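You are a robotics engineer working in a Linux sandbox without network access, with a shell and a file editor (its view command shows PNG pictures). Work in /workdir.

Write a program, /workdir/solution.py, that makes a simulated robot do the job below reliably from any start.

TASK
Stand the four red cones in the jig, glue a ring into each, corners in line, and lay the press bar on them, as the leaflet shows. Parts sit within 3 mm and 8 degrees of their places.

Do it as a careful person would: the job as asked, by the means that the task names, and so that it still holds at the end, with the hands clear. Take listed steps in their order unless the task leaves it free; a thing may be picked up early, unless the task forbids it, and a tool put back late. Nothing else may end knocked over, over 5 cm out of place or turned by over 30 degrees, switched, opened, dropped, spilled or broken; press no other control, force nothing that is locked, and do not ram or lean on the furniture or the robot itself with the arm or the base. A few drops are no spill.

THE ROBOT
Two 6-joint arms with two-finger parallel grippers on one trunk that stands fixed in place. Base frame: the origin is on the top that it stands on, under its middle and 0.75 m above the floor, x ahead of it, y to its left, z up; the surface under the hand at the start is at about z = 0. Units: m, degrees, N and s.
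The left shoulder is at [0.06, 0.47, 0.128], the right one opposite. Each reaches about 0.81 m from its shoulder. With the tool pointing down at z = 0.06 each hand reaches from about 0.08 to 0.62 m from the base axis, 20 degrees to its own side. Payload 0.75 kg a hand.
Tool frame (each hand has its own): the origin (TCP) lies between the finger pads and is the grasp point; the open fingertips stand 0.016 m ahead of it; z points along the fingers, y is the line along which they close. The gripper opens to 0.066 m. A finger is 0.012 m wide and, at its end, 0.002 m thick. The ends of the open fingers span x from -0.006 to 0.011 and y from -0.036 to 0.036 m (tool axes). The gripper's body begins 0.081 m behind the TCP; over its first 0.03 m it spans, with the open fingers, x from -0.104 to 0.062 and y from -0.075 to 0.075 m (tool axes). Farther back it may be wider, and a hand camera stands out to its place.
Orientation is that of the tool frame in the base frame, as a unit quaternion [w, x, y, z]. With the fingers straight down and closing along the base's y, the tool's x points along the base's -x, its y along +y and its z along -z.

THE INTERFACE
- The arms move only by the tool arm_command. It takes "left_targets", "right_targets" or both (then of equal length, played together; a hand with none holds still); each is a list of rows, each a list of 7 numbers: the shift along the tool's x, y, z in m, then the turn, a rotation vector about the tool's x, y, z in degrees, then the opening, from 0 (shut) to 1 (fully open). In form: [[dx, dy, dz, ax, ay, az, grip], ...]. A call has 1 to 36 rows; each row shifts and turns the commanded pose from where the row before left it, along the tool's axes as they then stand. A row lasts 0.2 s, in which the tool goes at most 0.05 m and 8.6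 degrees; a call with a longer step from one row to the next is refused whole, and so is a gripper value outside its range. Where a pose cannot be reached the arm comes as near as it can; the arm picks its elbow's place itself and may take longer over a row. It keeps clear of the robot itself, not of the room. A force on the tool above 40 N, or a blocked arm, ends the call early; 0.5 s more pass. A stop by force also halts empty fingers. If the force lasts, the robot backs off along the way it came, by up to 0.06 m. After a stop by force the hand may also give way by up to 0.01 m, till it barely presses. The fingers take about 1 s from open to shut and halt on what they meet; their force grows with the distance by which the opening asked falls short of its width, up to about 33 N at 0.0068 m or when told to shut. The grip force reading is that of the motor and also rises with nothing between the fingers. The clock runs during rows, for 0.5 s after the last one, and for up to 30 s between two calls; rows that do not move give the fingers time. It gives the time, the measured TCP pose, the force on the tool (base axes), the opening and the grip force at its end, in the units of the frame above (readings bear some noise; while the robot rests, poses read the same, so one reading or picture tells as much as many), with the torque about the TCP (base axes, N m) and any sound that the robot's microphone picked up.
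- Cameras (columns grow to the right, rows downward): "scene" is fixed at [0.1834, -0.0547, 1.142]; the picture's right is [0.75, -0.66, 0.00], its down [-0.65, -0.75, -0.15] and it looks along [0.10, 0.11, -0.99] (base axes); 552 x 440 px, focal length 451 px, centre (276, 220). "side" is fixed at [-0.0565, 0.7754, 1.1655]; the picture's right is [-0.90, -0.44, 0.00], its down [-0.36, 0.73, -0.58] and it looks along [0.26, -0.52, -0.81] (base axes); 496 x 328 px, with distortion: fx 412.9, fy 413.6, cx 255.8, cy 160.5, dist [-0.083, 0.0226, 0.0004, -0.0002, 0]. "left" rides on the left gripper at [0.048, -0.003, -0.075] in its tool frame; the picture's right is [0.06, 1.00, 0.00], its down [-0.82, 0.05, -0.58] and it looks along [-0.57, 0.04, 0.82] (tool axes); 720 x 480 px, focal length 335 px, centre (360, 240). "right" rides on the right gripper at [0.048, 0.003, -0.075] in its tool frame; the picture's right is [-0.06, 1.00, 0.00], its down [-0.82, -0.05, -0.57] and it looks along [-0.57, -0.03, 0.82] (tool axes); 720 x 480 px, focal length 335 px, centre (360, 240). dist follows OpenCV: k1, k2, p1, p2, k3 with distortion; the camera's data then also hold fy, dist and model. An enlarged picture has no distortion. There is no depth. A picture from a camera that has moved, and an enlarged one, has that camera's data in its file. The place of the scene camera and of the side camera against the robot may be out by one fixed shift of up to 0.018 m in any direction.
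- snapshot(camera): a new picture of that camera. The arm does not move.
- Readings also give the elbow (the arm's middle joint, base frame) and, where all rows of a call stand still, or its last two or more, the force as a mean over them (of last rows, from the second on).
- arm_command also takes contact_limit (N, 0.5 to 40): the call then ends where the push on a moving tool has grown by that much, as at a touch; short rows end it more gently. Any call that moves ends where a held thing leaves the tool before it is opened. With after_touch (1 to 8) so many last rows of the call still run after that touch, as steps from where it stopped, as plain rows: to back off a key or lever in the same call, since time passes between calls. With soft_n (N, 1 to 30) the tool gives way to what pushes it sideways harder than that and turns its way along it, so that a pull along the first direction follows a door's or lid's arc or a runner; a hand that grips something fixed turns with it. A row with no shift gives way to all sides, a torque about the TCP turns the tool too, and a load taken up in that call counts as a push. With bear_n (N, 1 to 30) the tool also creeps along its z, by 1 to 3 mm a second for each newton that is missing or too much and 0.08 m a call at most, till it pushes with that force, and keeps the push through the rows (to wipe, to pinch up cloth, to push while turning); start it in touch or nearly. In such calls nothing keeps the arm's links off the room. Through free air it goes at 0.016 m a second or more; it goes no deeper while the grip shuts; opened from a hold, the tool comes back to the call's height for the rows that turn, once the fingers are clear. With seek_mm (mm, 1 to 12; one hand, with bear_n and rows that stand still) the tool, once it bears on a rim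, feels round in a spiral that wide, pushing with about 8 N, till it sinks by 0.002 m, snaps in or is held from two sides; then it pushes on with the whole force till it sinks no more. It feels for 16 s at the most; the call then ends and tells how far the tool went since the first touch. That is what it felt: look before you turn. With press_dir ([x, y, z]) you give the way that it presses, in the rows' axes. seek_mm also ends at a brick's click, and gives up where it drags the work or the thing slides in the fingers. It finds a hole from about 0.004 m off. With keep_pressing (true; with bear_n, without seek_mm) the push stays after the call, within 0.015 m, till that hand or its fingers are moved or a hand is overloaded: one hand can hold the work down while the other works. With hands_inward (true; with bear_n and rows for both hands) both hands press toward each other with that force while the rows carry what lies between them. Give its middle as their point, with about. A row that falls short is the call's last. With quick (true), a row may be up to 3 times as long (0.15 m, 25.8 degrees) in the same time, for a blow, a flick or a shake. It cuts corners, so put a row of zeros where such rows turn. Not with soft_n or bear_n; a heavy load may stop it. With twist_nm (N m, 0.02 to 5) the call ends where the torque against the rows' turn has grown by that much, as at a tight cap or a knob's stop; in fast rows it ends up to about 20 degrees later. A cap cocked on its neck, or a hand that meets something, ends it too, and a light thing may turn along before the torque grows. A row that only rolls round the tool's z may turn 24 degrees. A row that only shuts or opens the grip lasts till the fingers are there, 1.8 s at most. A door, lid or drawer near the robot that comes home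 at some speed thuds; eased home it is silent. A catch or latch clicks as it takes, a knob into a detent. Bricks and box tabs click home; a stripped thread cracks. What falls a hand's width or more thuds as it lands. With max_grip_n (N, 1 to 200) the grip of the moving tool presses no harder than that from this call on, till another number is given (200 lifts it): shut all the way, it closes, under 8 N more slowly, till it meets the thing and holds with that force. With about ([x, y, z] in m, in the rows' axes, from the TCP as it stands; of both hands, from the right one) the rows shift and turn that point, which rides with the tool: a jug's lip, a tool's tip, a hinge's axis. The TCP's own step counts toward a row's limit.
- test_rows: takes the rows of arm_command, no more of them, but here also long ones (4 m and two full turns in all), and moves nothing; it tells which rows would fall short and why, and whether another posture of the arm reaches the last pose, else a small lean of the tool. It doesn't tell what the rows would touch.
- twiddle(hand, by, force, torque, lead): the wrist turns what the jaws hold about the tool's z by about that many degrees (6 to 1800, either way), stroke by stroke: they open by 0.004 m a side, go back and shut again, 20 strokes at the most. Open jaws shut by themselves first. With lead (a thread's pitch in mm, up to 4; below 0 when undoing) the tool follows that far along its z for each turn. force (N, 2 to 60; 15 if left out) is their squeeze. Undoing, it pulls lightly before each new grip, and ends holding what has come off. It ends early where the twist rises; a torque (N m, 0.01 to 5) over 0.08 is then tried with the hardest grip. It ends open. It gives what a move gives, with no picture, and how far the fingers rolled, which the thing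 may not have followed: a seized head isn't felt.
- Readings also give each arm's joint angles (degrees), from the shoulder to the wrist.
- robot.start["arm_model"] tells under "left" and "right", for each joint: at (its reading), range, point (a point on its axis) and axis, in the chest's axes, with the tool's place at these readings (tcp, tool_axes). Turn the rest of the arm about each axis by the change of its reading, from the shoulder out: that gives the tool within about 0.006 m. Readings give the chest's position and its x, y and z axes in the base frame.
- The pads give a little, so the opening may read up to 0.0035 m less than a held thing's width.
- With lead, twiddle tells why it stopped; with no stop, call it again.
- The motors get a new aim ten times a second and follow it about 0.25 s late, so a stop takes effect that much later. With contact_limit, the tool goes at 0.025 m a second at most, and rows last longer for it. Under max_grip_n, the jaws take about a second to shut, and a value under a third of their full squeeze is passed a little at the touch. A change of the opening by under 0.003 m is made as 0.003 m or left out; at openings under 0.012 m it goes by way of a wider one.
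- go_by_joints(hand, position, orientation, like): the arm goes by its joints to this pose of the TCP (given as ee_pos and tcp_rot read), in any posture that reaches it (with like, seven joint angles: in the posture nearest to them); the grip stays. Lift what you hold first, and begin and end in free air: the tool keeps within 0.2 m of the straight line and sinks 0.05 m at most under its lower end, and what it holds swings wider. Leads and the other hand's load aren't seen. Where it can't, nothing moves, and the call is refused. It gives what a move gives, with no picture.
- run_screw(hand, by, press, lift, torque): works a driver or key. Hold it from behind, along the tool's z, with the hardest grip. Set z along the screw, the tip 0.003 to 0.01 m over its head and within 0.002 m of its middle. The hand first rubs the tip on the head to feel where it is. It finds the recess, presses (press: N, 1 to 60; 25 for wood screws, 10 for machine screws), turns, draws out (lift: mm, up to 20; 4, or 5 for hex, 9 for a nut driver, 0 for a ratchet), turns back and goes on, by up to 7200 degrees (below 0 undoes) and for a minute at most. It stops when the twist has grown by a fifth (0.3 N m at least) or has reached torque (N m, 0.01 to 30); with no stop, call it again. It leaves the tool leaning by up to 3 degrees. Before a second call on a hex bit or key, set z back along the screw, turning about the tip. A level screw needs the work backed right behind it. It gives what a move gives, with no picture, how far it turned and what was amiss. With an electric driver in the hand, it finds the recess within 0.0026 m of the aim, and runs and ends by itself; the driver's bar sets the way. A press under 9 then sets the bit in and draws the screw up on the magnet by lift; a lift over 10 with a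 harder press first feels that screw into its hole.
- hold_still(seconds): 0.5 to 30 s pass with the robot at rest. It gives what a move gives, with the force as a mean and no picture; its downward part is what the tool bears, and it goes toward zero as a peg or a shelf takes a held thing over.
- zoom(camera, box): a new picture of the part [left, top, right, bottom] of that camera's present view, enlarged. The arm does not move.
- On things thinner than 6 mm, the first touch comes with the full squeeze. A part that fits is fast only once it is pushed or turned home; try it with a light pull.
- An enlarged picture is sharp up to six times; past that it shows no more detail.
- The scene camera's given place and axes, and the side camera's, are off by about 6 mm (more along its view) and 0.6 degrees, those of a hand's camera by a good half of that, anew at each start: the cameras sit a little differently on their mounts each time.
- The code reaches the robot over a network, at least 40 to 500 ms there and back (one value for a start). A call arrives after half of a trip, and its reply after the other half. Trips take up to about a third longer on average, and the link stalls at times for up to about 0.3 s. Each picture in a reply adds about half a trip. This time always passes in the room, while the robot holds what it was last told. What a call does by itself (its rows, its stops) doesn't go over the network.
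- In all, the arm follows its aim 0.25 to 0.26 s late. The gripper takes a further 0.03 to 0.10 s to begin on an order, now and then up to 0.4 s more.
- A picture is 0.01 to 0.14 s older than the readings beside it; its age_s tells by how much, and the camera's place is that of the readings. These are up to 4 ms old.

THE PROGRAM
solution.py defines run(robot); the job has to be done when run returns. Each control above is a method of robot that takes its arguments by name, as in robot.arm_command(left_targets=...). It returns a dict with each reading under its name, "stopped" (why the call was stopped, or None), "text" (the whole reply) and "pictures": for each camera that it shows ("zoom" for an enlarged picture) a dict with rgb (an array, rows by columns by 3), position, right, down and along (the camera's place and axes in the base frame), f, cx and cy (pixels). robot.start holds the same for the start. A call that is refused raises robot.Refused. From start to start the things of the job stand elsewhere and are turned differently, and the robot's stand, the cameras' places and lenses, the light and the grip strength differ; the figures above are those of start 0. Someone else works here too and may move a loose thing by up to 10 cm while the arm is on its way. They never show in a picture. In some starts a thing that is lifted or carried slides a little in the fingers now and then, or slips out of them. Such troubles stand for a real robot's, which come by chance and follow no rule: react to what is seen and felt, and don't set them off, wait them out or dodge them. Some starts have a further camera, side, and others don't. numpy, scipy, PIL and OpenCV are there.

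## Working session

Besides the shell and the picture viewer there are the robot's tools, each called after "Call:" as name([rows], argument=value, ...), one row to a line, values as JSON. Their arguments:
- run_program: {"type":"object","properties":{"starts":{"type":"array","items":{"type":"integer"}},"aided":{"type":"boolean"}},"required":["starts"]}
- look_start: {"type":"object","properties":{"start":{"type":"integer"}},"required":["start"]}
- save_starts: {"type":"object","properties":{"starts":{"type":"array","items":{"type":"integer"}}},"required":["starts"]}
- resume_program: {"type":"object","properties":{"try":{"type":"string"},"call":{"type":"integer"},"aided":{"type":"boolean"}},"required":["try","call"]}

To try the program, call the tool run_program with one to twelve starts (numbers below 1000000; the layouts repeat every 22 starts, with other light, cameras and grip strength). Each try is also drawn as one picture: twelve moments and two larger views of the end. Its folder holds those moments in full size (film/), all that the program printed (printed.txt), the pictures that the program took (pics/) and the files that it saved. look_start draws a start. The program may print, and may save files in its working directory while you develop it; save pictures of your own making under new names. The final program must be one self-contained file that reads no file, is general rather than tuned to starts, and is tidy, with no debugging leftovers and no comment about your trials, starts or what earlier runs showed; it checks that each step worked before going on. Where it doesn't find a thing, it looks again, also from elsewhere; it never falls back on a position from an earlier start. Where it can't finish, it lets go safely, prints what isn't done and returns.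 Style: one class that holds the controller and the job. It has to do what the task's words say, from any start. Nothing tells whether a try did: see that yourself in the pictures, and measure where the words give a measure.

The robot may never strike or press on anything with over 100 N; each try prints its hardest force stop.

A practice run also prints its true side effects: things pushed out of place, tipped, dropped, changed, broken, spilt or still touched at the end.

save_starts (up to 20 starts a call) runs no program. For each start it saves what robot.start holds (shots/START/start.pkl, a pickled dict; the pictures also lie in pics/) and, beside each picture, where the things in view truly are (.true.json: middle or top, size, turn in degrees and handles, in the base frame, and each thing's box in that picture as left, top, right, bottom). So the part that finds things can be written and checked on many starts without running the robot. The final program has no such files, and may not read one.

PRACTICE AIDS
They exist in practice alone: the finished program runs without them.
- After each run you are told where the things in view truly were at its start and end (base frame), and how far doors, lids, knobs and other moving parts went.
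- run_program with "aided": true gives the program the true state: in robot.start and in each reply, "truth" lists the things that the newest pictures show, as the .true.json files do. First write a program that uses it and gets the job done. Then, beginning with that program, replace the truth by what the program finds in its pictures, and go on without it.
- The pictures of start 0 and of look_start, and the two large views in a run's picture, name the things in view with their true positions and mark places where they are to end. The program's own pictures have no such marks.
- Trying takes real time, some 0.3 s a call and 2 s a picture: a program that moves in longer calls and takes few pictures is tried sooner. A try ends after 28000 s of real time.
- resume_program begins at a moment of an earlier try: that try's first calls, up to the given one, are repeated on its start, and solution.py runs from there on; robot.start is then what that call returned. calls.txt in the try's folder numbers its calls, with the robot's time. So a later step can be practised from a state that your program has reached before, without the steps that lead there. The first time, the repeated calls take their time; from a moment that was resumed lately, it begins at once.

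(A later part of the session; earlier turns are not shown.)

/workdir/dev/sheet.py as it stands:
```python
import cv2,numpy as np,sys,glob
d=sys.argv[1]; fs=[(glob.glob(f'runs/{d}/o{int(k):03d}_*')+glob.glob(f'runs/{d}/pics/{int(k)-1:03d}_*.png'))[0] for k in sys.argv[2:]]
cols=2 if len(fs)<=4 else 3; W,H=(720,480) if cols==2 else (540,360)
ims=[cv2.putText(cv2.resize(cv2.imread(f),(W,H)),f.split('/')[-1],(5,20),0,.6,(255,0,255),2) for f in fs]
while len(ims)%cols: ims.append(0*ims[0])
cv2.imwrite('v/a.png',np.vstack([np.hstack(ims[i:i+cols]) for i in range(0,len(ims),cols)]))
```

Call:
run_program(starts=[74,75,76,77,78,79,80,81,82,83,84,85])

```text
start 74: the program ran to its end; ended at 1280 s after 534 calls; force stops 0; side effects: none; picture: runs/058_start74/film.png
truly, at the start (base frame, m): red cone middle [0.27, 0.284, 0.018], turned 95.0 degrees; cream ring middle [0.05, -0.282, 0.008], turned 156.0 degrees; red cone middle [0.27, 0.396, 0.018], turned 86.0 degrees; cream ring middle [0.186, -0.378, 0.008], turned 74.0 degrees; red cone middle [0.4, 0.286, 0.018], turned 84.0 degrees; cream ring middle [0.083, -0.131, 0.008], turned 151.0 degrees; red cone middle [0.4, 0.394, 0.018], turned 93.0 degrees; cream ring middle [0.522, -0.343, 0.008], turned 0.0 degrees; press bar middle [0.409, -0.02, 0.024], turned -99.0 degrees; gel glue bottle middle [0.364, -0.342, 0.054], turned -78.0 degrees
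truly, at the end (base frame, m): red cone middle [0.283, 0.12, 0.067], turned 90.0 degrees; cream ring middle [0.283, -0.08, 0.109], turned 30.0 degrees; red cone middle [0.283, -0.08, 0.067], turned -30.0 degrees; cream ring middle [0.283, -0.18, 0.109], turned 149.0 degrees; red cone middle [0.283, 0.02, 0.067], turned -30.0 degrees; cream ring middle [0.283, 0.02, 0.109], turned 90.0 degrees; red cone middle [0.283, -0.18, 0.067], turned -30.0 degrees; cream ring middle [0.283, 0.12, 0.109], turned 30.0 degrees; press bar middle [0.284, -0.029, 0.141], turned -90.0 degrees; gel glue bottle middle [0.365, -0.34, 0.054], turned -72.0 degrees
Trouble: the bottle slipped out of the fingers
Trouble: the bottle doesn't stay in one place
Trouble: the bottle doesn't stay in one place
Trouble: the bottle doesn't show in the hand
Trouble: the bar slipped out of the fingers

start 75: the program ran to its end; ended at 581 s after 357 calls; force stops 0; side effects: none; picture: runs/058_start75/film.png
truly, at the start (base frame, m): red cone middle [0.22, 0.234, 0.018], turned 95.0 degrees; cream ring middle [0.066, -0.149, 0.008], turned -115.0 degrees; red cone middle [0.22, 0.346, 0.018], turned 86.0 degrees; cream ring middle [0.466, -0.49, 0.008], turned 99.0 degrees; red cone middle [0.35, 0.236, 0.018], turned 84.0 degrees; cream ring middle [0.302, -0.534, 0.008], turned 170.0 degrees; red cone middle [0.35, 0.344, 0.018], turned 93.0 degrees; cream ring middle [0.289, -0.391, 0.008], turned -11.0 degrees; press bar middle [0.342, -0.057, 0.024], turned -83.0 degrees; gel glue bottle middle [0.382, -0.362, 0.054], turned -117.0 degrees
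truly, at the end (base frame, m): red cone middle [0.233, -0.13, 0.067], turned -30.0 degrees; cream ring middle [0.233, -0.231, 0.109], turned -151.0 degrees; red cone middle [0.233, -0.03, 0.067], turned -30.0 degrees; cream ring middle [0.233, 0.07, 0.109], turned 90.0 degrees; red cone middle [0.233, 0.07, 0.067], turned 90.0 degrees; cream ring middle [0.233, -0.03, 0.109], turned -150.0 degrees; red cone middle [0.233, -0.23, 0.067], turned 30.0 degrees; cream ring middle [0.233, -0.13, 0.109], turned -29.0 degrees; press bar middle [0.234, -0.079, 0.141], turned -90.0 degrees; gel glue bottle middle [0.388, -0.362, 0.054], turned -118.0 degrees; brown roof middle [0.273, 0.706, 0.05], turned -60.0 degrees

start 76: the program ran to its end; ended at 616 s after 356 calls; force stops 0; side effects: none; picture: runs/058_start76/film.png
truly, at the start (base frame, m): red cone middle [0.27, 0.284, 0.018], turned 95.0 degrees; cream ring middle [0.171, -0.193, 0.008], turned 38.0 degrees; red cone middle [0.27, 0.396, 0.018], turned 86.0 degrees; cream ring middle [0.167, -0.361, 0.008], turned 169.0 degrees; red cone middle [0.4, 0.286, 0.018], turned 84.0 degrees; cream ring middle [0.265, -0.348, 0.008], turned 116.0 degrees; red cone middle [0.4, 0.394, 0.018], turned 93.0 degrees; cream ring middle [0.2, -0.513, 0.008], turned -111.0 degrees; press bar middle [0.385, -0.014, 0.024], turned -91.0 degrees; gel glue bottle middle [0.404, -0.346, 0.054], turned -104.0 degrees
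truly, at the end (base frame, m): red cone middle [0.283, 0.12, 0.067], turned 90.0 degrees; cream ring middle [0.283, 0.02, 0.109], turned 30.0 degrees; red cone middle [0.283, -0.08, 0.067], turned -30.0 degrees; cream ring middle [0.283, -0.08, 0.109], turned -150.0 degrees; red cone middle [0.283, 0.02, 0.067], turned -30.0 degrees; cream ring middle [0.283, 0.12, 0.109], turned 89.0 degrees; red cone middle [0.283, -0.18, 0.067], turned 30.0 degrees; cream ring middle [0.283, -0.18, 0.109], turned -30.0 degrees; press bar middle [0.283, -0.031, 0.141], turned -90.0 degrees; gel glue bottle middle [0.405, -0.343, 0.054], turned -103.0 degrees
Trouble: the right arm was stopped: stopped in row 18 (right hand): the arm was blocked; the commanded pose is now the measured one

start 77: the program ran to its end; ended at 600 s after 348 calls; force stops 0; side effects: none; picture: runs/058_start77/film.png
truly, at the start (base frame, m): red cone middle [0.27, 0.284, 0.018], turned 95.0 degrees; cream ring middle [0.175, 0.004, 0.008], turned -75.0 degrees; red cone middle [0.27, 0.396, 0.018], turned 86.0 degrees; cream ring middle [0.283, -0.444, 0.008], turned 128.0 degrees; red cone middle [0.4, 0.286, 0.018], turned 84.0 degrees; cream ring middle [0.434, -0.365, 0.008], turned 8.0 degrees; red cone middle [0.4, 0.394, 0.018], turned 93.0 degrees; cream ring middle [0.228, -0.336, 0.008], turned 105.0 degrees; press bar middle [0.398, -0.008, 0.024], turned -96.0 degrees; gel glue bottle middle [0.356, -0.274, 0.054], turned -108.0 degrees
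truly, at the end (base frame, m): red cone middle [0.283, 0.12, 0.067], turned 90.0 degrees; cream ring middle [0.284, -0.18, 0.109], turned 150.0 degrees; red cone middle [0.283, -0.08, 0.067], turned -30.0 degrees; cream ring middle [0.283, 0.021, 0.109], turned 149.0 degrees; red cone middle [0.283, 0.02, 0.067], turned -30.0 degrees; cream ring middle [0.283, 0.12, 0.109], turned 29.0 degrees; red cone middle [0.283, -0.18, 0.067], turned 30.0 degrees; cream ring middle [0.283, -0.08, 0.109], turned 90.0 degrees; press bar middle [0.282, -0.03, 0.141], turned -90.0 degrees; gel glue bottle middle [0.359, -0.277, 0.054], turned -107.0 degrees

start 78: the program ran to its end; ended at 634 s after 354 calls; force stops 0; side effects: none; picture: runs/058_start78/film.png
truly, at the start (base frame, m): red cone middle [0.22, 0.234, 0.018], turned 95.0 degrees; cream ring middle [0.082, -0.233, 0.008], turned -175.0 degrees; red cone middle [0.22, 0.346, 0.018], turned 86.0 degrees; cream ring middle [0.213, -0.491, 0.008], turned 170.0 degrees; red cone middle [0.35, 0.236, 0.018], turned 84.0 degrees; cream ring middle [0.322, -0.376, 0.008], turned 120.0 degrees; red cone middle [0.35, 0.344, 0.018], turned 93.0 degrees; cream ring middle [0.433, -0.465, 0.008], turned 38.0 degrees; press bar middle [0.348, -0.058, 0.024], turned -91.0 degrees; gel glue bottle middle [0.476, -0.293, 0.054], turned -106.0 degrees
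truly, at the end (base frame, m): red cone middle [0.233, 0.07, 0.067], turned 90.0 degrees; cream ring middle [0.233, -0.13, 0.109], turned 150.0 degrees; red cone middle [0.233, -0.03, 0.067], turned -30.0 degrees; cream ring middle [0.233, -0.03, 0.109], turned -90.0 degrees; red cone middle [0.233, -0.13, 0.067], turned -30.0 degrees; cream ring middle [0.234, -0.231, 0.109], turned -148.0 degrees; red cone middle [0.233, -0.23, 0.067], turned 30.0 degrees; cream ring middle [0.233, 0.07, 0.109], turned 91.0 degrees; press bar middle [0.234, -0.081, 0.142], turned -90.0 degrees; brown roof middle [0.273, 0.706, 0.05], turned -60.0 degrees; gel glue bottle middle [0.481, -0.293, 0.054], turned -121.0 degrees

start 79: the program ran to its end; ended at 526 s after 323 calls; force stops 0; side effects: none; picture: runs/058_start79/film.png
truly, at the start (base frame, m): red cone middle [0.27, 0.234, 0.018], turned 95.0 degrees; cream ring middle [0.182, -0.126, 0.008], turned -28.0 degrees; red cone middle [0.27, 0.346, 0.018], turned 86.0 degrees; cream ring middle [0.244, -0.487, 0.008], turned 3.0 degrees; red cone middle [0.4, 0.236, 0.018], turned 84.0 degrees; cream ring middle [0.161, -0.285, 0.008], turned 155.0 degrees; red cone middle [0.4, 0.344, 0.018], turned 93.0 degrees; cream ring middle [0.314, -0.377, 0.008], turned -70.0 degrees; press bar middle [0.437, -0.079, 0.024], turned -88.0 degrees; gel glue bottle middle [0.409, -0.396, 0.054], turned -80.0 degrees; brown roof middle [0.323, 0.706, 0.05], turned -60.0 degrees; grey battlement middle [0.228, 0.725, 0.029], turned -90.0 degrees
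truly, at the end (base frame, m): red cone middle [0.283, 0.07, 0.067], turned 90.0 degrees; cream ring middle [0.283, -0.23, 0.109], turned -90.0 degrees; red cone middle [0.283, -0.03, 0.067], turned -30.0 degrees; cream ring middle [0.283, 0.07, 0.109], turned -30.0 degrees; red cone middle [0.283, -0.13, 0.067], turned -30.0 degrees; cream ring middle [0.283, -0.13, 0.109], turned 90.0 degrees; red cone middle [0.283, -0.23, 0.067], turned 30.0 degrees; cream ring middle [0.283, -0.029, 0.109], turned -31.0 degrees; press bar middle [0.283, -0.08, 0.141], turned -90.0 degrees; gel glue bottle middle [0.411, -0.395, 0.054], turned -81.0 degrees; brown roof middle [0.323, 0.706, 0.05], turned -60.0 degrees; grey battlement middle [0.228, 0.725, 0.029], turned -90.0 degrees

start 80: the program ran to its end; ended at 589 s after 347 calls; force stops 0; side effects: none; picture: runs/058_start80/film.png
truly, at the start (base frame, m): red cone middle [0.22, 0.234, 0.018], turned 95.0 degrees; cream ring middle [0.134, -0.154, 0.008], turned 19.0 degrees; red cone middle [0.22, 0.346, 0.018], turned 86.0 degrees; cream ring middle [0.298, -0.474, 0.008], turned -156.0 degrees; red cone middle [0.35, 0.236, 0.018], turned 84.0 degrees; cream ring middle [0.4, -0.43, 0.008], turned 87.0 degrees; red cone middle [0.35, 0.344, 0.018], turned 93.0 degrees; cream ring middle [0.296, -0.349, 0.008], turned 35.0 degrees; press bar middle [0.333, -0.058, 0.024], turned -89.0 degrees; gel glue bottle middle [0.405, -0.304, 0.054], turned -96.0 degrees; brown roof middle [0.273, 0.706, 0.05], turned -60.0 degrees; grey battlement middle [0.178, 0.725, 0.029], turned -90.0 degrees
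truly, at the end (base frame, m): red cone middle [0.233, 0.07, 0.067], turned 90.0 degrees; cream ring middle [0.234, -0.231, 0.109], turned -88.0 degrees; red cone middle [0.233, -0.03, 0.067], turned -30.0 degrees; cream ring middle [0.233, -0.03, 0.109], turned -89.0 degrees; red cone middle [0.233, -0.13, 0.067], turned -30.0 degrees; cream ring middle [0.232, 0.071, 0.109], turned -90.0 degrees; red cone middle [0.233, -0.23, 0.067], turned 30.0 degrees; cream ring middle [0.233, -0.13, 0.109], turned 30.0 degrees; press bar middle [0.233, -0.079, 0.142], turned -90.0 degrees; gel glue bottle middle [0.408, -0.308, 0.054], turned -98.0 degrees; brown roof middle [0.273, 0.706, 0.05], turned -60.0 degrees

start 81: the program ran to its end; ended at 787 s after 439 calls; force stops 0; side effects: none; picture: runs/058_start81/film.png
truly, at the start (base frame, m): red cone middle [0.22, 0.334, 0.018], turned 95.0 degrees; cream ring middle [0.216, -0.335, 0.008], turned -80.0 degrees; red cone middle [0.22, 0.446, 0.018], turned 86.0 degrees; cream ring middle [0.02, -0.318, 0.008], turned -59.0 degrees; red cone middle [0.35, 0.336, 0.018], turned 84.0 degrees; cream ring middle [0.125, -0.12, 0.008], turned -112.0 degrees; red cone middle [0.35, 0.444, 0.018], turned 93.0 degrees; cream ring middle [0.41, -0.443, 0.008], turned -89.0 degrees; press bar middle [0.359, 0.036, 0.024], turned -91.0 degrees; gel glue bottle middle [0.372, -0.248, 0.054], turned -70.0 degrees
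truly, at the end (base frame, m): red cone middle [0.233, 0.17, 0.067], turned 90.0 degrees; cream ring middle [0.232, 0.071, 0.109], turned -90.0 degrees; red cone middle [0.233, 0.07, 0.067], turned -30.0 degrees; cream ring middle [0.234, -0.13, 0.109], turned 90.0 degrees; red cone middle [0.233, -0.03, 0.067], turned -30.0 degrees; cream ring middle [0.233, -0.03, 0.109], turned -150.0 degrees; red cone middle [0.233, -0.13, 0.067], turned -90.0 degrees; cream ring middle [0.234, 0.17, 0.109], turned -30.0 degrees; press bar middle [0.234, 0.02, 0.141], turned -90.0 degrees; gel glue bottle middle [0.376, -0.245, 0.054], turned -70.0 degrees
Trouble: the cone 1 slipped out of the fingers
Trouble: something is in the right hand's way

start 82: the program ran to its end; ended at 667 s after 346 calls; force stops 0; side effects: none; picture: runs/058_start82/film.png
truly, at the start (base frame, m): red cone middle [0.27, 0.284, 0.018], turned 95.0 degrees; cream ring middle [0.27, -0.391, 0.008], turned -177.0 degrees; red cone middle [0.27, 0.396, 0.018], turned 86.0 degrees; cream ring middle [0.076, -0.324, 0.008], turned -23.0 degrees; red cone middle [0.4, 0.286, 0.018], turned 84.0 degrees; cream ring middle [0.426, -0.339, 0.008], turned -100.0 degrees; red cone middle [0.4, 0.394, 0.018], turned 93.0 degrees; cream ring middle [0.373, -0.535, 0.008], turned -29.0 degrees; press bar middle [0.403, -0.01, 0.024], turned 99.0 degrees; gel glue bottle middle [0.347, -0.366, 0.054], turned -127.0 degrees; brown roof middle [0.323, 0.756, 0.05], turned -60.0 degrees; grey battlement middle [0.228, 0.775, 0.029], turned -90.0 degrees
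truly, at the end (base frame, m): red cone middle [0.283, 0.12, 0.067], turned 90.0 degrees; cream ring middle [0.283, -0.08, 0.109], turned -150.0 degrees; red cone middle [0.283, 0.02, 0.067], turned -30.0 degrees; cream ring middle [0.283, -0.18, 0.109], turned -30.0 degrees; red cone middle [0.283, -0.08, 0.067], turned -30.0 degrees; cream ring middle [0.283, 0.12, 0.109], turned -150.0 degrees; red cone middle [0.283, -0.18, 0.067], turned 30.0 degrees; cream ring middle [0.283, 0.019, 0.109], turned 30.0 degrees; press bar middle [0.284, -0.031, 0.142], turned 90.0 degrees; gel glue bottle middle [0.35, -0.368, 0.054], turned -119.0 degrees

start 83: the program ran to its end; ended at 857 s after 412 calls; force stops 0; side effects: none; picture: runs/058_start83/film.png
truly, at the start (base frame, m): red cone middle [0.27, 0.284, 0.018], turned 95.0 degrees; cream ring middle [0.321, -0.366, 0.008], turned -118.0 degrees; red cone middle [0.27, 0.396, 0.018], turned 86.0 degrees; cream ring middle [0.332, -0.507, 0.008], turned 37.0 degrees; red cone middle [0.4, 0.286, 0.018], turned 84.0 degrees; cream ring middle [0.532, -0.336, 0.008], turned -104.0 degrees; red cone middle [0.4, 0.394, 0.018], turned 93.0 degrees; cream ring middle [0.165, -0.218, 0.008], turned -7.0 degrees; press bar middle [0.4, -0.009, 0.024], turned -91.0 degrees; gel glue bottle middle [0.44, -0.28, 0.054], turned -89.0 degrees; brown roof middle [0.323, 0.756, 0.05], turned -60.0 degrees
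truly, at the end (base frame, m): red cone middle [0.283, 0.12, 0.067], turned 90.0 degrees; cream ring middle [0.283, 0.12, 0.109], turned -150.0 degrees; red cone middle [0.283, -0.08, 0.067], turned -30.0 degrees; cream ring middle [0.283, 0.021, 0.109], turned 31.0 degrees; red cone middle [0.283, 0.02, 0.067], turned -30.0 degrees; cream ring middle [0.283, -0.08, 0.109], turned -90.0 degrees; red cone middle [0.283, -0.18, 0.067], turned -30.0 degrees; cream ring middle [0.283, -0.18, 0.109], turned -90.0 degrees; press bar middle [0.282, -0.03, 0.141], turned -90.0 degrees; gel glue bottle middle [0.441, -0.282, 0.054], turned -88.0 degrees
Trouble: the ring 2 slipped out of the fingers

start 84: the program ran to its end; ended at 800 s after 376 calls; force stops 0; side effects: none; picture: runs/058_start84/film.png
truly, at the start (base frame, m): red cone middle [0.17, 0.234, 0.018], turned 95.0 degrees; cream ring middle [0.266, -0.38, 0.008], turned 164.0 degrees; red cone middle [0.17, 0.346, 0.018], turned 86.0 degrees; cream ring middle [0.182, -0.615, 0.008], turned 75.0 degrees; red cone middle [0.3, 0.236, 0.018], turned 84.0 degrees; cream ring middle [0.073, -0.135, 0.008], turned -108.0 degrees; red cone middle [0.3, 0.344, 0.018], turned 93.0 degrees; cream ring middle [0.014, -0.328, 0.008], turned -163.0 degrees; press bar middle [0.314, -0.072, 0.024], turned -92.0 degrees; gel glue bottle middle [0.337, -0.369, 0.054], turned -99.0 degrees; brown roof middle [0.223, 0.706, 0.05], turned -60.0 degrees; leaflet middle [0.503, -0.162, 0.133], turned -96.0 degrees
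truly, at the end (base frame, m): red cone middle [0.183, 0.07, 0.067], turned -90.0 degrees; cream ring middle [0.183, 0.071, 0.109], turned -151.0 degrees; red cone middle [0.183, -0.03, 0.067], turned -30.0 degrees; cream ring middle [0.183, -0.229, 0.109], turned -150.0 degrees; red cone middle [0.183, -0.13, 0.067], turned -30.0 degrees; cream ring middle [0.183, -0.03, 0.109], turned -90.0 degrees; red cone middle [0.183, -0.23, 0.067], turned -30.0 degrees; cream ring middle [0.183, -0.13, 0.109], turned 150.0 degrees; press bar middle [0.184, -0.079, 0.141], turned -90.0 degrees; gel glue bottle middle [0.339, -0.368, 0.054], turned -101.0 degrees; brown roof middle [0.223, 0.706, 0.05], turned -60.0 degrees
Trouble: the glue would be dry before the ring is in

start 85: the program ran to its end; ended at 628 s after 350 calls; force stops 0; side effects: none; picture: runs/058_start85/film.png
truly, at the start (base frame, m): red cone middle [0.27, 0.284, 0.018], turned 95.0 degrees; cream ring middle [0.1, -0.276, 0.008], turned -127.0 degrees; red cone middle [0.27, 0.396, 0.018], turned 86.0 degrees; cream ring middle [0.113, -0.034, 0.008], turned 179.0 degrees; red cone middle [0.4, 0.286, 0.018], turned 84.0 degrees; cream ring middle [0.571, -0.301, 0.008], turned -8.0 degrees; red cone middle [0.4, 0.394, 0.018], turned 93.0 degrees; cream ring middle [0.414, -0.491, 0.008], turned 25.0 degrees; press bar middle [0.406, -0.03, 0.024], turned -96.0 degrees; gel glue bottle middle [0.363, -0.322, 0.054], turned -107.0 degrees
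truly, at the end (base frame, m): red cone middle [0.283, 0.12, 0.067], turned 90.0 degrees; cream ring middle [0.283, 0.02, 0.109], turned 150.0 degrees; red cone middle [0.283, -0.08, 0.067], turned -30.0 degrees; cream ring middle [0.282, -0.08, 0.109], turned 150.0 degrees; red cone middle [0.283, 0.02, 0.067], turned -30.0 degrees; cream ring middle [0.283, -0.18, 0.109], turned 90.0 degrees; red cone middle [0.283, -0.18, 0.067], turned -30.0 degrees; cream ring middle [0.283, 0.12, 0.109], turned 90.0 degrees; press bar middle [0.283, -0.031, 0.141], turned -90.0 degrees; gel glue bottle middle [0.367, -0.326, 0.054], turned -106.0 degrees
```

```bash
cd /workdir; for s in 74 75 76 77 78 79 80 81 82 83 84 85; do echo "== $s: ages $(./lg 058_start$s | grep 'AGE.*needed 0' | awk '{print $5}' | tr '\n' ' ') glue $(./lg 058_start$s | grep GLUE | awk '{print $6}' | tr '\n' ' ') forget $(./lg 058_start$s | grep FORGET | awk '{print $4 $5}' | tr '\n' ' ') minshare $(./lg 058_start$s | grep 'fit right bottle' | awk '{print $7}' | sort | head -3 | tr '\n' ' ')"; done; ./lg 058_start74 190 | sed -n '/bottle slipped/,/bar slipped/p' | grep "== p\|TROUBLE\|FOUND\|FORGET\|STOP\|grasp\|grip r\|MISS.*bottle\|TUMBLE\|fit right bottle" | head -75
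```

```text
== 74: ages 34.7 35.2 36.6 34.1  glue 323 653 497 543  forget bottle bottle bottle bottle bottle bottle bottle bottle bottle bottle bottle bar  minshare 0.51 0.57 0.62 
== 75: ages 32.5 34.7 34.7 34.4  glue 381 507 503 299  forget  minshare 0.70 0.71 0.73 
== 76: ages 32.0 36.6 33.0 34.3  glue 521 685 708 508  forget  minshare 0.67 0.69 0.70 
== 77: ages 38.6 35.4 34.7 39.2  glue 439 539 718 476  forget  minshare 0.66 0.69 0.70 
== 78: ages 32.6 47.7 33.5 34.9  glue 450 544 697 479  forget  minshare 0.65 0.68 0.69 
== 79: ages 30.1 33.0 32.6 29.9  glue 434 745 774 572  forget  minshare 0.62 0.65 0.67 
== 80: ages 34.8 42.7 32.1 33.2  glue 544 333 616 420  forget  minshare 0.55 0.58 0.64 
== 81: ages 38.3 36.8 33.7 44.4  glue 237 355 551 517  forget cone1 cone2  minshare 0.71 0.71 0.71 
== 82: ages 40.5 37.8 40.3 35.8  glue 315 357 611 475  forget  minshare 0.67 0.69 0.72 
== 83: ages 43.9 41.2 42.6 41.6  glue 323 530 742 513 472  forget ring2  minshare 0.71 0.73 0.73 
== 84: ages 41.1 54.5 40.7 39.8 43.4  glue 640 516 547 628 499  forget  minshare 0.59 0.62 0.67 
== 85: ages 39.3 38.6 34.7 39.8  glue 381 590 611 446  forget  minshare 0.69 0.69 0.70 
[262 486s] !! TROUBLE the bottle slipped out of the fingers
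[264 490s] grip right 0.066 {} 0.0659 0.0
[271 498s] TUMBLE bottle [350. -336.] ['0.67/38/0.36/t4', '0.59/34/0.37/t4', '0.64/37/0.34/t8', '0.66/38/0.32/t4'] cpu 33.2
[271 498s] fit right bottle sh 0.67 n 38 odd 0 d [-0.6 0.1 -0.4 -0.8 0.4 -0.7] local 
[271 498s] FOUND bottle [350.67 -335.28 58.01] on jig [72.33 -302.53 59.29] tilt 7 head -118 rest False
[271 498s] == put_back ['bottle', 0]
[271 498s] == pick ['bottle']
[273 531s] grip right 0.05 {} 0.05 0.0
[273 531s] grasp right bottle [353.79 -329.43 4.42] head 140 slant 37 on thing 36 at 48 tips 34 cpu 5.3
[275 540s] MISS right camera bottle
[275 540s] FORGET bottle
[283 548s] TUMBLE bottle [350. -336.] ['0.64/37/0.35/t5', '0.56/32/0.39/t3', '0.66/38/0.33/t7', '0.66/39/0.31/t8'] cpu 30.4
[283 548s] fit right bottle sh 0.62 n 36 odd 0 d [-0.3 0.1 -0.3 -0.5 -0.6 -0.1] local 
[283 548s] FOUND bottle [350.89 -335.52 57.58] on jig [72.58 -302.78 58.89] tilt 7 head -129 rest False
[283 548s] grasp right bottle [355.17 -330.22 4.01] head 139 slant 36 on thing 36 at 48 tips 34 cpu 5.1
[285 580s] MISS right camera bottle
[285 580s] FORGET bottle
[293 589s] TUMBLE bottle [358. -332.] ['0.73/69/0.29/t0', '0.71/67/0.29/t0', '0.71/67/0.29/t0', '0.72/68/0.27/t0'] cpu 31.5
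[293 589s] fit right bottle sh 0.70 n 69 odd 1 d [-0. -0. -6.1 0.2 -0.2 -0.] local 
[293 589s] FOUND bottle [350.75 -337.77 54.] on jig [72.49 -305.13 55.28] tilt 0 head -87 rest True
[293 589s] grasp right bottle [350.75 -337.77 0.] head 102 slant 48 on thing 48 at 46 tips 35 cpu 4.9
[295 623s] fit right bottle sh 0.74 n 84 odd 2 d [0.1 -0. -0.1 -0.7 -1.6 -0.3] local 
[297 625s] MISS right camera bottle
[298 628s] FORGET bottle
[306 636s] TUMBLE bottle [350. -336.] ['0.82/47/0.36/t7', '0.74/43/0.39/t8', '0.79/46/0.36/t8', '0.76/44/0.37/t9'] cpu 30.9
[306 636s] fit right bottle sh 0.79 n 46 odd 0 d [-0. -0.6 0.2 0.7 -0.1 -0.5] local 
[306 636s] FOUND bottle [350.79 -339. 56.35] on jig [72.6 -306.46 57.67] tilt 9 head 108 rest False
[306 636s] grasp right bottle [353.24 -346.69 2.96] head -72 slant 9 on thing 0 at 52 tips 33 cpu 4.9
[308 668s] MISS right camera bottle
[308 668s] FORGET bottle
[316 677s] TUMBLE bottle [350. -336.] ['0.71/41/0.33/t8', '0.64/37/0.36/t4', '0.69/41/0.32/t10', '0.67/38/0.32/t7'] cpu 29.9
[316 677s] fit right bottle sh 0.68 n 39 odd 0 d [-0.4 -0. -0.3 -0.7 0.1 -0.4] local 
[316 677s] FOUND bottle [350.6 -335.21 58.13] on jig [72.42 -302.66 59.43] tilt 7 head -122 rest False
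[316 677s] grasp right bottle [354.24 -329.31 4.58] head 138 slant 37 on thing 36 at 48 tips 34 cpu 4.8
[318 710s] MISS right camera bottle
[318 710s] FORGET bottle
[326 718s] TUMBLE bottle [350. -336.] ['0.71/40/0.32/t8', '0.70/40/0.32/t6', '0.69/41/0.30/t8', '0.74/43/0.28/t8'] cpu 32.9
[326 718s] fit right bottle sh 0.57 n 27 odd 1 d [0. 0. 0. 4.7 -5. -0.1] local 
[326 718s] FOUND bottle [350.31 -337.36 54.01] on jig [72.14 -304.77 55.33] tilt 0 head 93 rest True
[326 718s] !! TROUBLE the bottle doesn't stay in one place
[329 753s] MISS scene camera bottle
[330 753s] == put_back ['bottle', 1]
[330 753s] == pick ['bottle']
[332 757s] grip right 0.03 {} 0.0298 0.1
[332 757s] grasp right bottle [350.23 -337.39 0.01] head 150 slant 12 on thing 12 at 79 tips 63 cpu 1.9
[334 762s] MISS right camera bottle
[334 762s] FORGET bottle
[342 770s] TUMBLE bottle [350. -336.] ['0.69/41/0.32/t8', '0.72/41/0.31/t8', '0.73/43/0.29/t7', '0.59/34/0.37/t4'] cpu 35.7
[342 770s] fit right bottle sh 0.67 n 39 odd 0 d [-0.3 0.4 -0.8 -1.2 -0. -0.3] local 
[342 770s] FOUND bottle [350.82 -335.17 57.54] on jig [72.64 -302.56 58.85] tilt 8 head -123 rest False
[342 770s] grasp right bottle [354.75 -329.12 4.02] head 138 slant 37 on thing 36 at 76 tips 61 cpu 1.8
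[344 803s] MISS right camera bottle
[344 803s] FORGET bottle
[352 812s] TUMBLE bottle [350. -336.] ['0.60/34/0.39/t3', '0.60/34/0.38/t3', '0.60/34/0.38/t3', '0.60/34/0.37/t3'] cpu 34.7
[352 812s] fit right bottle sh 0.63 n 33 odd 0 d [0. -0. 0.1 -3.4 -0.7 0.1] local 
[352 812s] FOUND bottle [349.94 -336.81 54.01] on jig [71.89 -304.24 55.36] tilt 0 head -5 rest True
[352 812s] grasp right bottle [349.94 -336.81 0.01] head -88 slant 12 on thing 12 at 79 tips 63 cpu 2.0
[354 845s] MISS right camera bottle
[354 845s] FORGET bottle
[362 854s] TUMBLE bottle [350. -336.] ['0.66/38/0.33/t3', '0.61/36/0.31/t9', '0.61/35/0.32/t8', '0.59/34/0.33/t7'] cpu 34.8
[362 854s] MISS right camera bottle
[366 890s] TUMBLE bottle [350. -336.] ['0.74/43/0.37/t6', '0.75/44/0.36/t8', '0.73/43/0.36/t8', '0.72/42/0.36/t8'] cpu 30.9
[366 890s] fit right bottle sh 0.70 n 38 odd 0 d [-0.5 -0.6 -0. -0.3 -0.4 -0.4] local 
[366 890s] FOUND bottle [350.14 -334.8 57.67] on jig [72.03 -302.21 58.94] tilt 8 head -120 rest False
[366 890s] grasp right bottle [353.67 -328.64 4.14] head 140 slant 37 on thing 36 at 76 tips 61 cpu 1.7
[368 924s] MISS right camera bottle
[368 924s] FORGET bottle
[376 933s] TUMBLE bottle [346. -332.] ['0.67/39/0.35/t17', '0.66/39/0.35/t20', '0.70/40/0.33/t16', '0.67/38/0.34/t22'] cpu 33.7
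[376 933s] fit right bottle sh 0.76 n 37 odd 0 d [-0.8 -0.5 -0. 0.7 -1.1 -0.4] local 
[376 933s] MISS scene camera bottle
[376 933s] FOUND bottle [345.9 -333.06 55.69] on jig [67.86 -300.41 56.97] tilt 16 head -39 rest False
[376 933s] grasp right bottle [334.28 -323.68 3.8] head 118 slant 25 on thing 12 at 79 tips 56 cpu 1.9
[378 965s] fit right bottle sh 0.76 n 42 odd 3 d [4. 1.3 0.1 -2.3 5.7 -0.5] local 
[380 968s] fit right bottle sh 0.63 n 40 odd 3 d [0.9 1.7 0. -2.4 1.4 -0.1] local 
[382 971s] MISS right camera bottle
```

```bash
cd /workdir; ./lg 058_start76 260 | grep -B14 -A6 "STOP" | grep -v creep; echo; ./lg 058_start81 200 | grep -B12 "something is" | grep -v creep | head -30; echo;  ./lg 058_start84 200 | grep -B50 "TROUBLE" | grep -v "creep\| r q \|fit right cone" | tail -32
```

```text
[134 205s] fit scene bottle sh 0.83 n 53 odd 3 d [0.5 -0.4 0.1 2.8 2.5 1.6] local [-144.6 -11. 98.1 42.5 -0.6 17.5] 
[135 208s] r q [84. 45. 66. -101. 62. -56.] dq [-1.6 8.4 -15.1 2. -3.2 -4.2] e [0.01 0.11 -0.08 -0.26 -0.03 -0.29] flip [-1 0 0 1 0 -1] mm [-0.2 0.7 -0.] w 20.0
[135 208s] AT bottle [-12.97 23.29 8.54] rot [45.71 -149.14 -9.59] miss 0.9 F [-1.6, -9.5, 0.9]
[136 208s] fit right cone 4 sh 1.00 n 30 odd 1 d [0. -0. -0.1 0.5 0.2 1.] local [0. 0. -0.1 0.1 150. 116.5] 
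[136 208s] fit right bottle sh 0.81 n 151 odd 1 d [0.1 -0.1 0.1 0. 0. -0.2] local [-144.5 -10.8 98.2 42.7 -0.6 17.8] 
[137 208s] fit scene jig sh 0.64 n 67 odd 0 d [0. 0. 0. -0. 0. 0.] local 
[137 208s] fit scene cone 1 sh 0.97 n 63 odd 0 d [-0. -0. 0. -0.1 0. -0.2] local [0. -0. -120.1 0.2 49.7 116.4] 
[137 208s] fit scene bottle sh 0.80 n 52 odd 0 d [0.1 0.1 0. 0. -0.1 -0.3] local [-144.5 -10.7 98.1 42.7 -0.6 17.9] 
[138 211s] r q [84. 47. 66. -102. 62. -53.] dq [0. 1.1 0.4 -0.6 0.4 2.1] e [-0.15 0.27 -0.32 -0.19 -0.2 0.24] flip [0 0 1 -1 1 1] mm [1.3 1. -0.7] w 20.0
[138 211s] AT bottle [-11.92 24.24 -5.05] rot [45.75 -148.95 -10.36] miss 2.0 F [0.4, -0.8, 0.9]
[139 216s] r q [80. 39. 82. -107. 61. -44.] dq [-3.7 -8.3 15.9 -6.1 -1.2 9.2] e [0.07 0.12 -0.37 0.23 0.06 0.09] flip [0 0 -1 0 -1 -1] mm [-0.3 0.9 0.7] w 20.0
[139 216s] AT bottle [14.15 -23.43 -4.46] rot [45.5 -148.88 -10.76] miss 1.6 F [-2.7, -6.8, 1.7]
[139 216s] rest right bottle c29 [0. -0. -0. 3. 1. 1.] cpu 0.0
[139 216s] route 109 gap 8 cpu 1.8
 STOP stopped in row 18 (right hand): the arm was blocked; the commanded pose is now the measured one | time_s: 221.8 / left_ee_pos: [0.2915, 0.4654, 0.381] / left_tcp_rot: [0.07, -0.035, 0.997, -0.011] / left_wrist_force: [-0.9, -0.3, -0.8] / left_moment: [0.
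[140 222s] !! TROUBLE the right arm was stopped: stopped in row 18 (right hand): the arm was blocked; the commanded pose is now the measured one
[140 222s] == recover []
[142 225s] r q [42. -37. 116. 8. 78. -107.] dq [-0. 1. -10.2 -0.4 9.1 1.3] e [0.15 0.53 -0.28 -0.07 0.09 -0.08] flip [0 0 0 0 0 0] mm [1. 1.4 -0.5] w 20.0
[142 225s] rest right bottle c25 [0. -0. -0. 3. 1. 1.] cpu 0.0
[142 225s] route 49 gap 23 cpu 0.1
[143 229s] r q [-10. 18. 124. 75. 74. -141.] dq [-52. 55.9 8. 67.3 -3.5 -35.2] e [0.69 -0.75 -0.1 0.44 -0.08 1.11] flip [0 0 0 1 -1 -1] mm [1. 4.1 5.2] w 20.0

[181 298s] route 74 gap 23 cpu 0.2
[182 305s] r q [86. 43. 56. -62. 60. -73.] dq [79.8 18.4 -60.1 -130.2 -20.7 66.5] e [-0.14 0.55 -0.22 0.59 0.26 -0.09] flip [0 1 0 0 -1 0] mm [1.1 -0.5 -6.3] w 20.3
[183 305s] fit right bottle sh 0.73 n 142 odd 2 d [-0. -0.1 -0.6 -0.2 0.2 -0.] local [-149.7 2.1 99.2 41.4 -1.1 19.4] 
[184 305s] fit scene jig sh 0.93 n 111 odd 1 d [0. -0. 0. 0. 0. -0.] local 
[184 305s] fit scene cone 3 sh 1.00 n 45 odd 0 d [0. 0. -0. 0.1 -0. -0.1] local [0.1 0. -120.4 0.1 49.8 116.4] 
[184 305s] fit scene bottle sh 0.86 n 48 odd 2 d [0. 0.1 -0.1 2.3 -0.3 3.5] local [-149.7 2.1 99.1 41.5 -1. 17.7] 
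[185 309s] r q [84. 58. 28. -58. 65. -85.] dq [-1.2 15.8 -27.8 4.9 5.2 -12.1] e [-0.11 -0.27 0.27 -0.33 0.08 -0.04] flip [-1 0 0 1 1 -1] mm [1.9 -1.3 2.1] w 20.3
[185 309s] AT bottle [-10.78 22.18 10.55] rot [25.92 -123.18 -13.49] miss 3.6 F [-1.0, -13.3, -1.0]
[186 310s] r q [84. 59. 30. -58. 64. -84.] dq [0.2 0. 0.2 0.2 -0.2 0.3] e [-0.07 0.48 1.46 -0.22 -0.6 0.75] flip [1 0 1 0 -1 1] mm [0.5 -0.2 -14.4] w 20.3
[186 310s] AT bottle [-12.95 22.14 -5.62] rot [25.55 -122.64 -12.47] miss 15.1 F [0.5, 11.6, 0.0]
[187 311s] r q [85. 58. 24. -57. 66. -87.] dq [0.1 -0.5 -1.4 0.2 0.6 -0.7] e [0.11 0.31 -4.16 0.53 1.29 -1.81] flip [0 -1 -1 0 1 -1] mm [-0.5 1.2 21.9] w 20.3
[187 311s] AT bottle [-13.44 25.6 30.16] rot [27.07 -123.14 -15.47] miss 23.1 F [0.5, 6.0, 1.2]
[187 311s] !! TROUBLE something is in the right hand's way

[184 373s] AT bottle [-0.33 -30.4 -3.91] rot [39.16 -150.81 8.84] miss 2.2 F [-0.6, 4.5, -3.2]
[184 373s] rest right bottle c70 [0. -0. -1. 1. -1. 1.] cpu 0.0
[184 373s] route 99 gap 14 cpu 0.5
[186 380s] fit right jig sh 0.88 n 128 odd 1 d [-0.4 0.1 0.3 -0.9 -1.9 -1.3] local 
[186 380s] fit right bottle sh 0.79 n 151 odd 1 d [-0.1 -0.2 -0.1 -0.1 -0. 0.1] local [-148.6 -0.7 101.3 42.3 -1. 18.8] 
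[186 380s] rest right bottle c70 [0. -0. -1. 1. -1. 1.] cpu 0.0
[187 380s] fit scene cone 4 sh 1.00 n 78 odd 1 d [-0. -0. 0. 0. 0.1 -0.1] local [-0.2 0.1 -119.8 0.4 50. 116.8] 
[187 380s] GLUE 2 area 516 pic 187
[187 380s] == set_down ['right']
[188 383s] AT bottle [154.76 -138.39 -6.47] rot [0.39 -0.1 -103.26] miss 2.5 F [-0.1, 0.0, 4.8]
[189 386s] grip right 0.066 {} 0.0655 0.1
[189 386s] == pick ['ring']
[189 386s] grasp right ring 1 [175.64 -615.1 0.] head 75 slant 0 on thing 0 at 25 tips 9 cpu 1.3
[189 386s] route 42 gap 20 cpu 0.0
[191 391s] fit right jig sh 0.80 n 70 odd 0 d [-0.1 0. -0. 0. 0. -1.1] local 
[191 391s] fit right ring 1 sh 0.95 n 122 odd 0 d [0.1 -0. -0.3 -1.1 0.3 -0.4] local 
[193 393s] fit right ring 1 sh 0.86 n 64 odd 1913 d [0.1 -0. 0.2 19.6 57.2 0.6] local 
[194 396s] grasp right ring 3 [69.35 -134.91 0.01] head -168 slant 0 on thing 0 at 25 tips 9 cpu 1.6
[194 396s] route 127 gap 24 cpu 1.7
[197 410s] fit right ring 3 sh 0.92 n 111 odd 1 d [0. 0. 0. 0.3 1.2 -0.6] local 
[199 412s] fit right ring 3 sh 0.93 n 139 odd 1 d [-0. 0.2 -0.1 0.6 -0.2 -0.4] local 
[201 417s] grip right 0 {'max_grip_n': 12} 0.0571 10.0
[202 418s] AT ring 3 [-110.49 -5.77 -71.58] rot [-0.2 0.13 42.62] miss 1.4 F [1.3, -0.4, -4.0]
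[203 418s] fit right ring 3 sh 0.90 n 152 odd 0 d [-0.3 0.3 0.2 -0. 0.2 -0.4] local [173.7 -46.9 0.3 3.3 -0.6 23.8] 
[203 418s] CHECKPOINT 203_pick call 203
 offsets {'left': array([-0.54, -0.1 , 0.05, 0.84, 0.05, -0.65]), 'right': array([-0.52, -0.4 , 0.46, 0.33, 1.29, 1.28])}
[203 418s] AGE s2 45.4 needed 6
[203 418s] route 53 gap 9 cpu 0.6
[205 424s] fit right ring 3 sh 0.82 n 140 odd 1 d [0.3 0.4 0.1 0.1 0. -0.1] local [-173.7 47. -1. 3.2 -0.7 24.] 
[206 427s] AT ring 3 [0.65 1.43 11.61] rot [0.18 0.07 -60.22] miss 1.8 F [0.0, -0.5, 1.3]
[206 427s] AGE s2 54.5 needed 0
[206 427s] !! TROUBLE the glue would be dry before the ring is in
```

```bash
cd /workdir; python3 dev/sheet.py 058_start74 271 275 293 295 297 306 378 380 382; grep -a "STOP" runs/058_start76/log.txt | cut -c1-900; sed -n 139,143p runs/058_start76/calls.txt; ./lg 058_start74 190 | sed -n '/^\[382 /,$p' | grep "== \|TROUBLE\|FOUND\|FORGET\|STOP\|grasp\|grip r\|MISS.*bottle\|TUMBLE" | head -60
```

```text
   STOP stopped in row 18 (right hand): the arm was blocked; the commanded pose is now the measured one | time_s: 221.8 / left_ee_pos: [0.2915, 0.4654, 0.381] / left_tcp_rot: [0.07, -0.035, 0.997, -0.011] / left_wrist_force: [-0.9, -0.3, -0.8] / left_moment: [0.0, 0.0, 0.01] / left_gripper_width: 0.0661 / left_finger_force: 0.0 / left_joint angles: [0.3, -21.8, 0.0, 81.8, 1.1, 112.0, 4.7] / left_elbow: [0.0039, 0.47, 0.429] / right_ee_pos: [0.2131, -0.2964, 0.2229] / right_tcp_rot: [-0.195, 0.938, -0.286, 0.024] / right_wrist_force: [-1.4, -2.1, -3.2] / right_moment: [0.11, 0.05, -0.05] / right_gripper_width: 0.02 / right_finger_force: 18.9 / right_joint angles: [40.4, -38.5, 0.0, 127.1, 10.0, 71.1, -107.3] / right_elbow: [-0.04
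139 215.9 s arm_command
140 221.8 s arm_command
141 223.4 s hold_still
142 225.2 s arm_command
143 228.7 s arm_command
[382 971s] MISS right camera bottle
[383 974s] FORGET bottle
[387 978s] == search ['bottle']
[391 981s] TUMBLE bottle [350. -336.] ['0.69/40/0.34/t8', '0.71/41/0.33/t8', '0.70/39/0.31/t9', '0.64/37/0.33/t4'] cpu 36.4
[391 981s] FOUND bottle [350.6 -335.22 57.61] on jig [72.4 -302.69 58.9] tilt 7 head -122 rest False
[391 981s] !! TROUBLE the bottle doesn't stay in one place
[391 981s] == recover []
[394 1016s] == put_back ['bottle', 2]
[394 1016s] == pick ['bottle']
[396 1019s] grip right 0.023 {} 0.0229 0.1
[396 1019s] grasp right bottle [354.03 -329.9 4.02] head -169 slant 19 on thing 24 at 77 tips 64 cpu 7.9
[404 1040s] grip right 0 {'max_grip_n': 19} 0.0147 17.9
[406 1042s] MISS right camera bottle
[406 1042s] !! TROUBLE the bottle doesn't show in the hand
[406 1042s] == recover []
[410 1049s] == set_down ['right']
[412 1053s] grip right 0.023 {} 0.0227 0.1
[414 1056s] == glue_ring [0]
[414 1056s] grasp right ring 3 [181.51 -379.96 0.02] head -167 slant 15 on thing 15 at 24 tips 9 cpu 0.5
[414 1056s] == pick ['bottle']
[416 1061s] grip right 0.066 {} 0.0657 0.0
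[416 1061s] grasp right bottle [346.81 -343.73 0.] head 64 slant 68 on thing 68 at 48 tips 34 cpu 16.5
[423 1090s] grip right 0 {'max_grip_n': 19} 0.0202 17.8
[425 1092s] == lay_bead ['right', 0]
[437 1119s] == set_down ['right']
[439 1124s] grip right 0.066 {} 0.0659 0.0
[439 1124s] == pick ['ring']
[439 1124s] grasp right ring 3 [181.56 -379.91 0.01] head -167 slant 15 on thing 15 at 24 tips 9 cpu 0.5
[446 1136s] grip right 0 {'max_grip_n': 12} 0.0571 10.5
[454 1149s] grip right 0.066 {} 0.0659 0.0
[457 1151s] MISS scene camera bottle
[458 1151s] == lay_bar []
[458 1151s] == pick ['bar']
[460 1160s] grip right 0.036 {} 0.0367 0.1
[460 1160s] grasp right bar [405.38 -21.28 0.] head 81 slant 8 on thing 8 at 47 tips 29 cpu 0.1
[468 1171s] grip right 0 {'max_grip_n': 200} 0.0218 22.6
 STOP stopped in row 6 (right hand): the held thing left the tool; the commanded pose is now the measured one | time_s: 1175.6 / left_ee_pos: [0.2909, 0.4727, 0.3885] / left_tcp_rot: [0.096,
[472 1177s] FORGET bar
[472 1177s] !! TROUBLE the bar slipped out of the fingers
[472 1177s] == recover []
[474 1180s] grip right 0.036 {} 0.0359 0.0
[477 1184s] MISS scene camera bottle
[478 1184s] == search ['bar']
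[482 1190s] TUMBLE bar [394. -36.] ['0.68/243/0.30/t2', '0.68/244/0.29/t2', '0.70/192/0.33/t29', '0.57/202/0.25/t3'] cpu 14.2
[482 1190s] FOUND bar [403.58 -20.26 24.03] on jig [125.16 12.07 24.3] tilt 0 head -152 rest True
[482 1190s] == put_back ['bar', 0]
[482 1190s] == pick ['bar']
[482 1190s] grasp left bar [403.61 -20.24 0.03] head -99 slant 28 on thing 28 at 47 tips 29 cpu 0.1
[494 1222s] == set_down ['left']
[499 1232s] == lay_bar []
[499 1232s] == pick ['bar']
[499 1232s] grasp left bar [407.71 -21.38 0.] head -99 slant 28 on thing 28 at 47 tips 29 cpu 0.1
[532 1271s] == recover []
```

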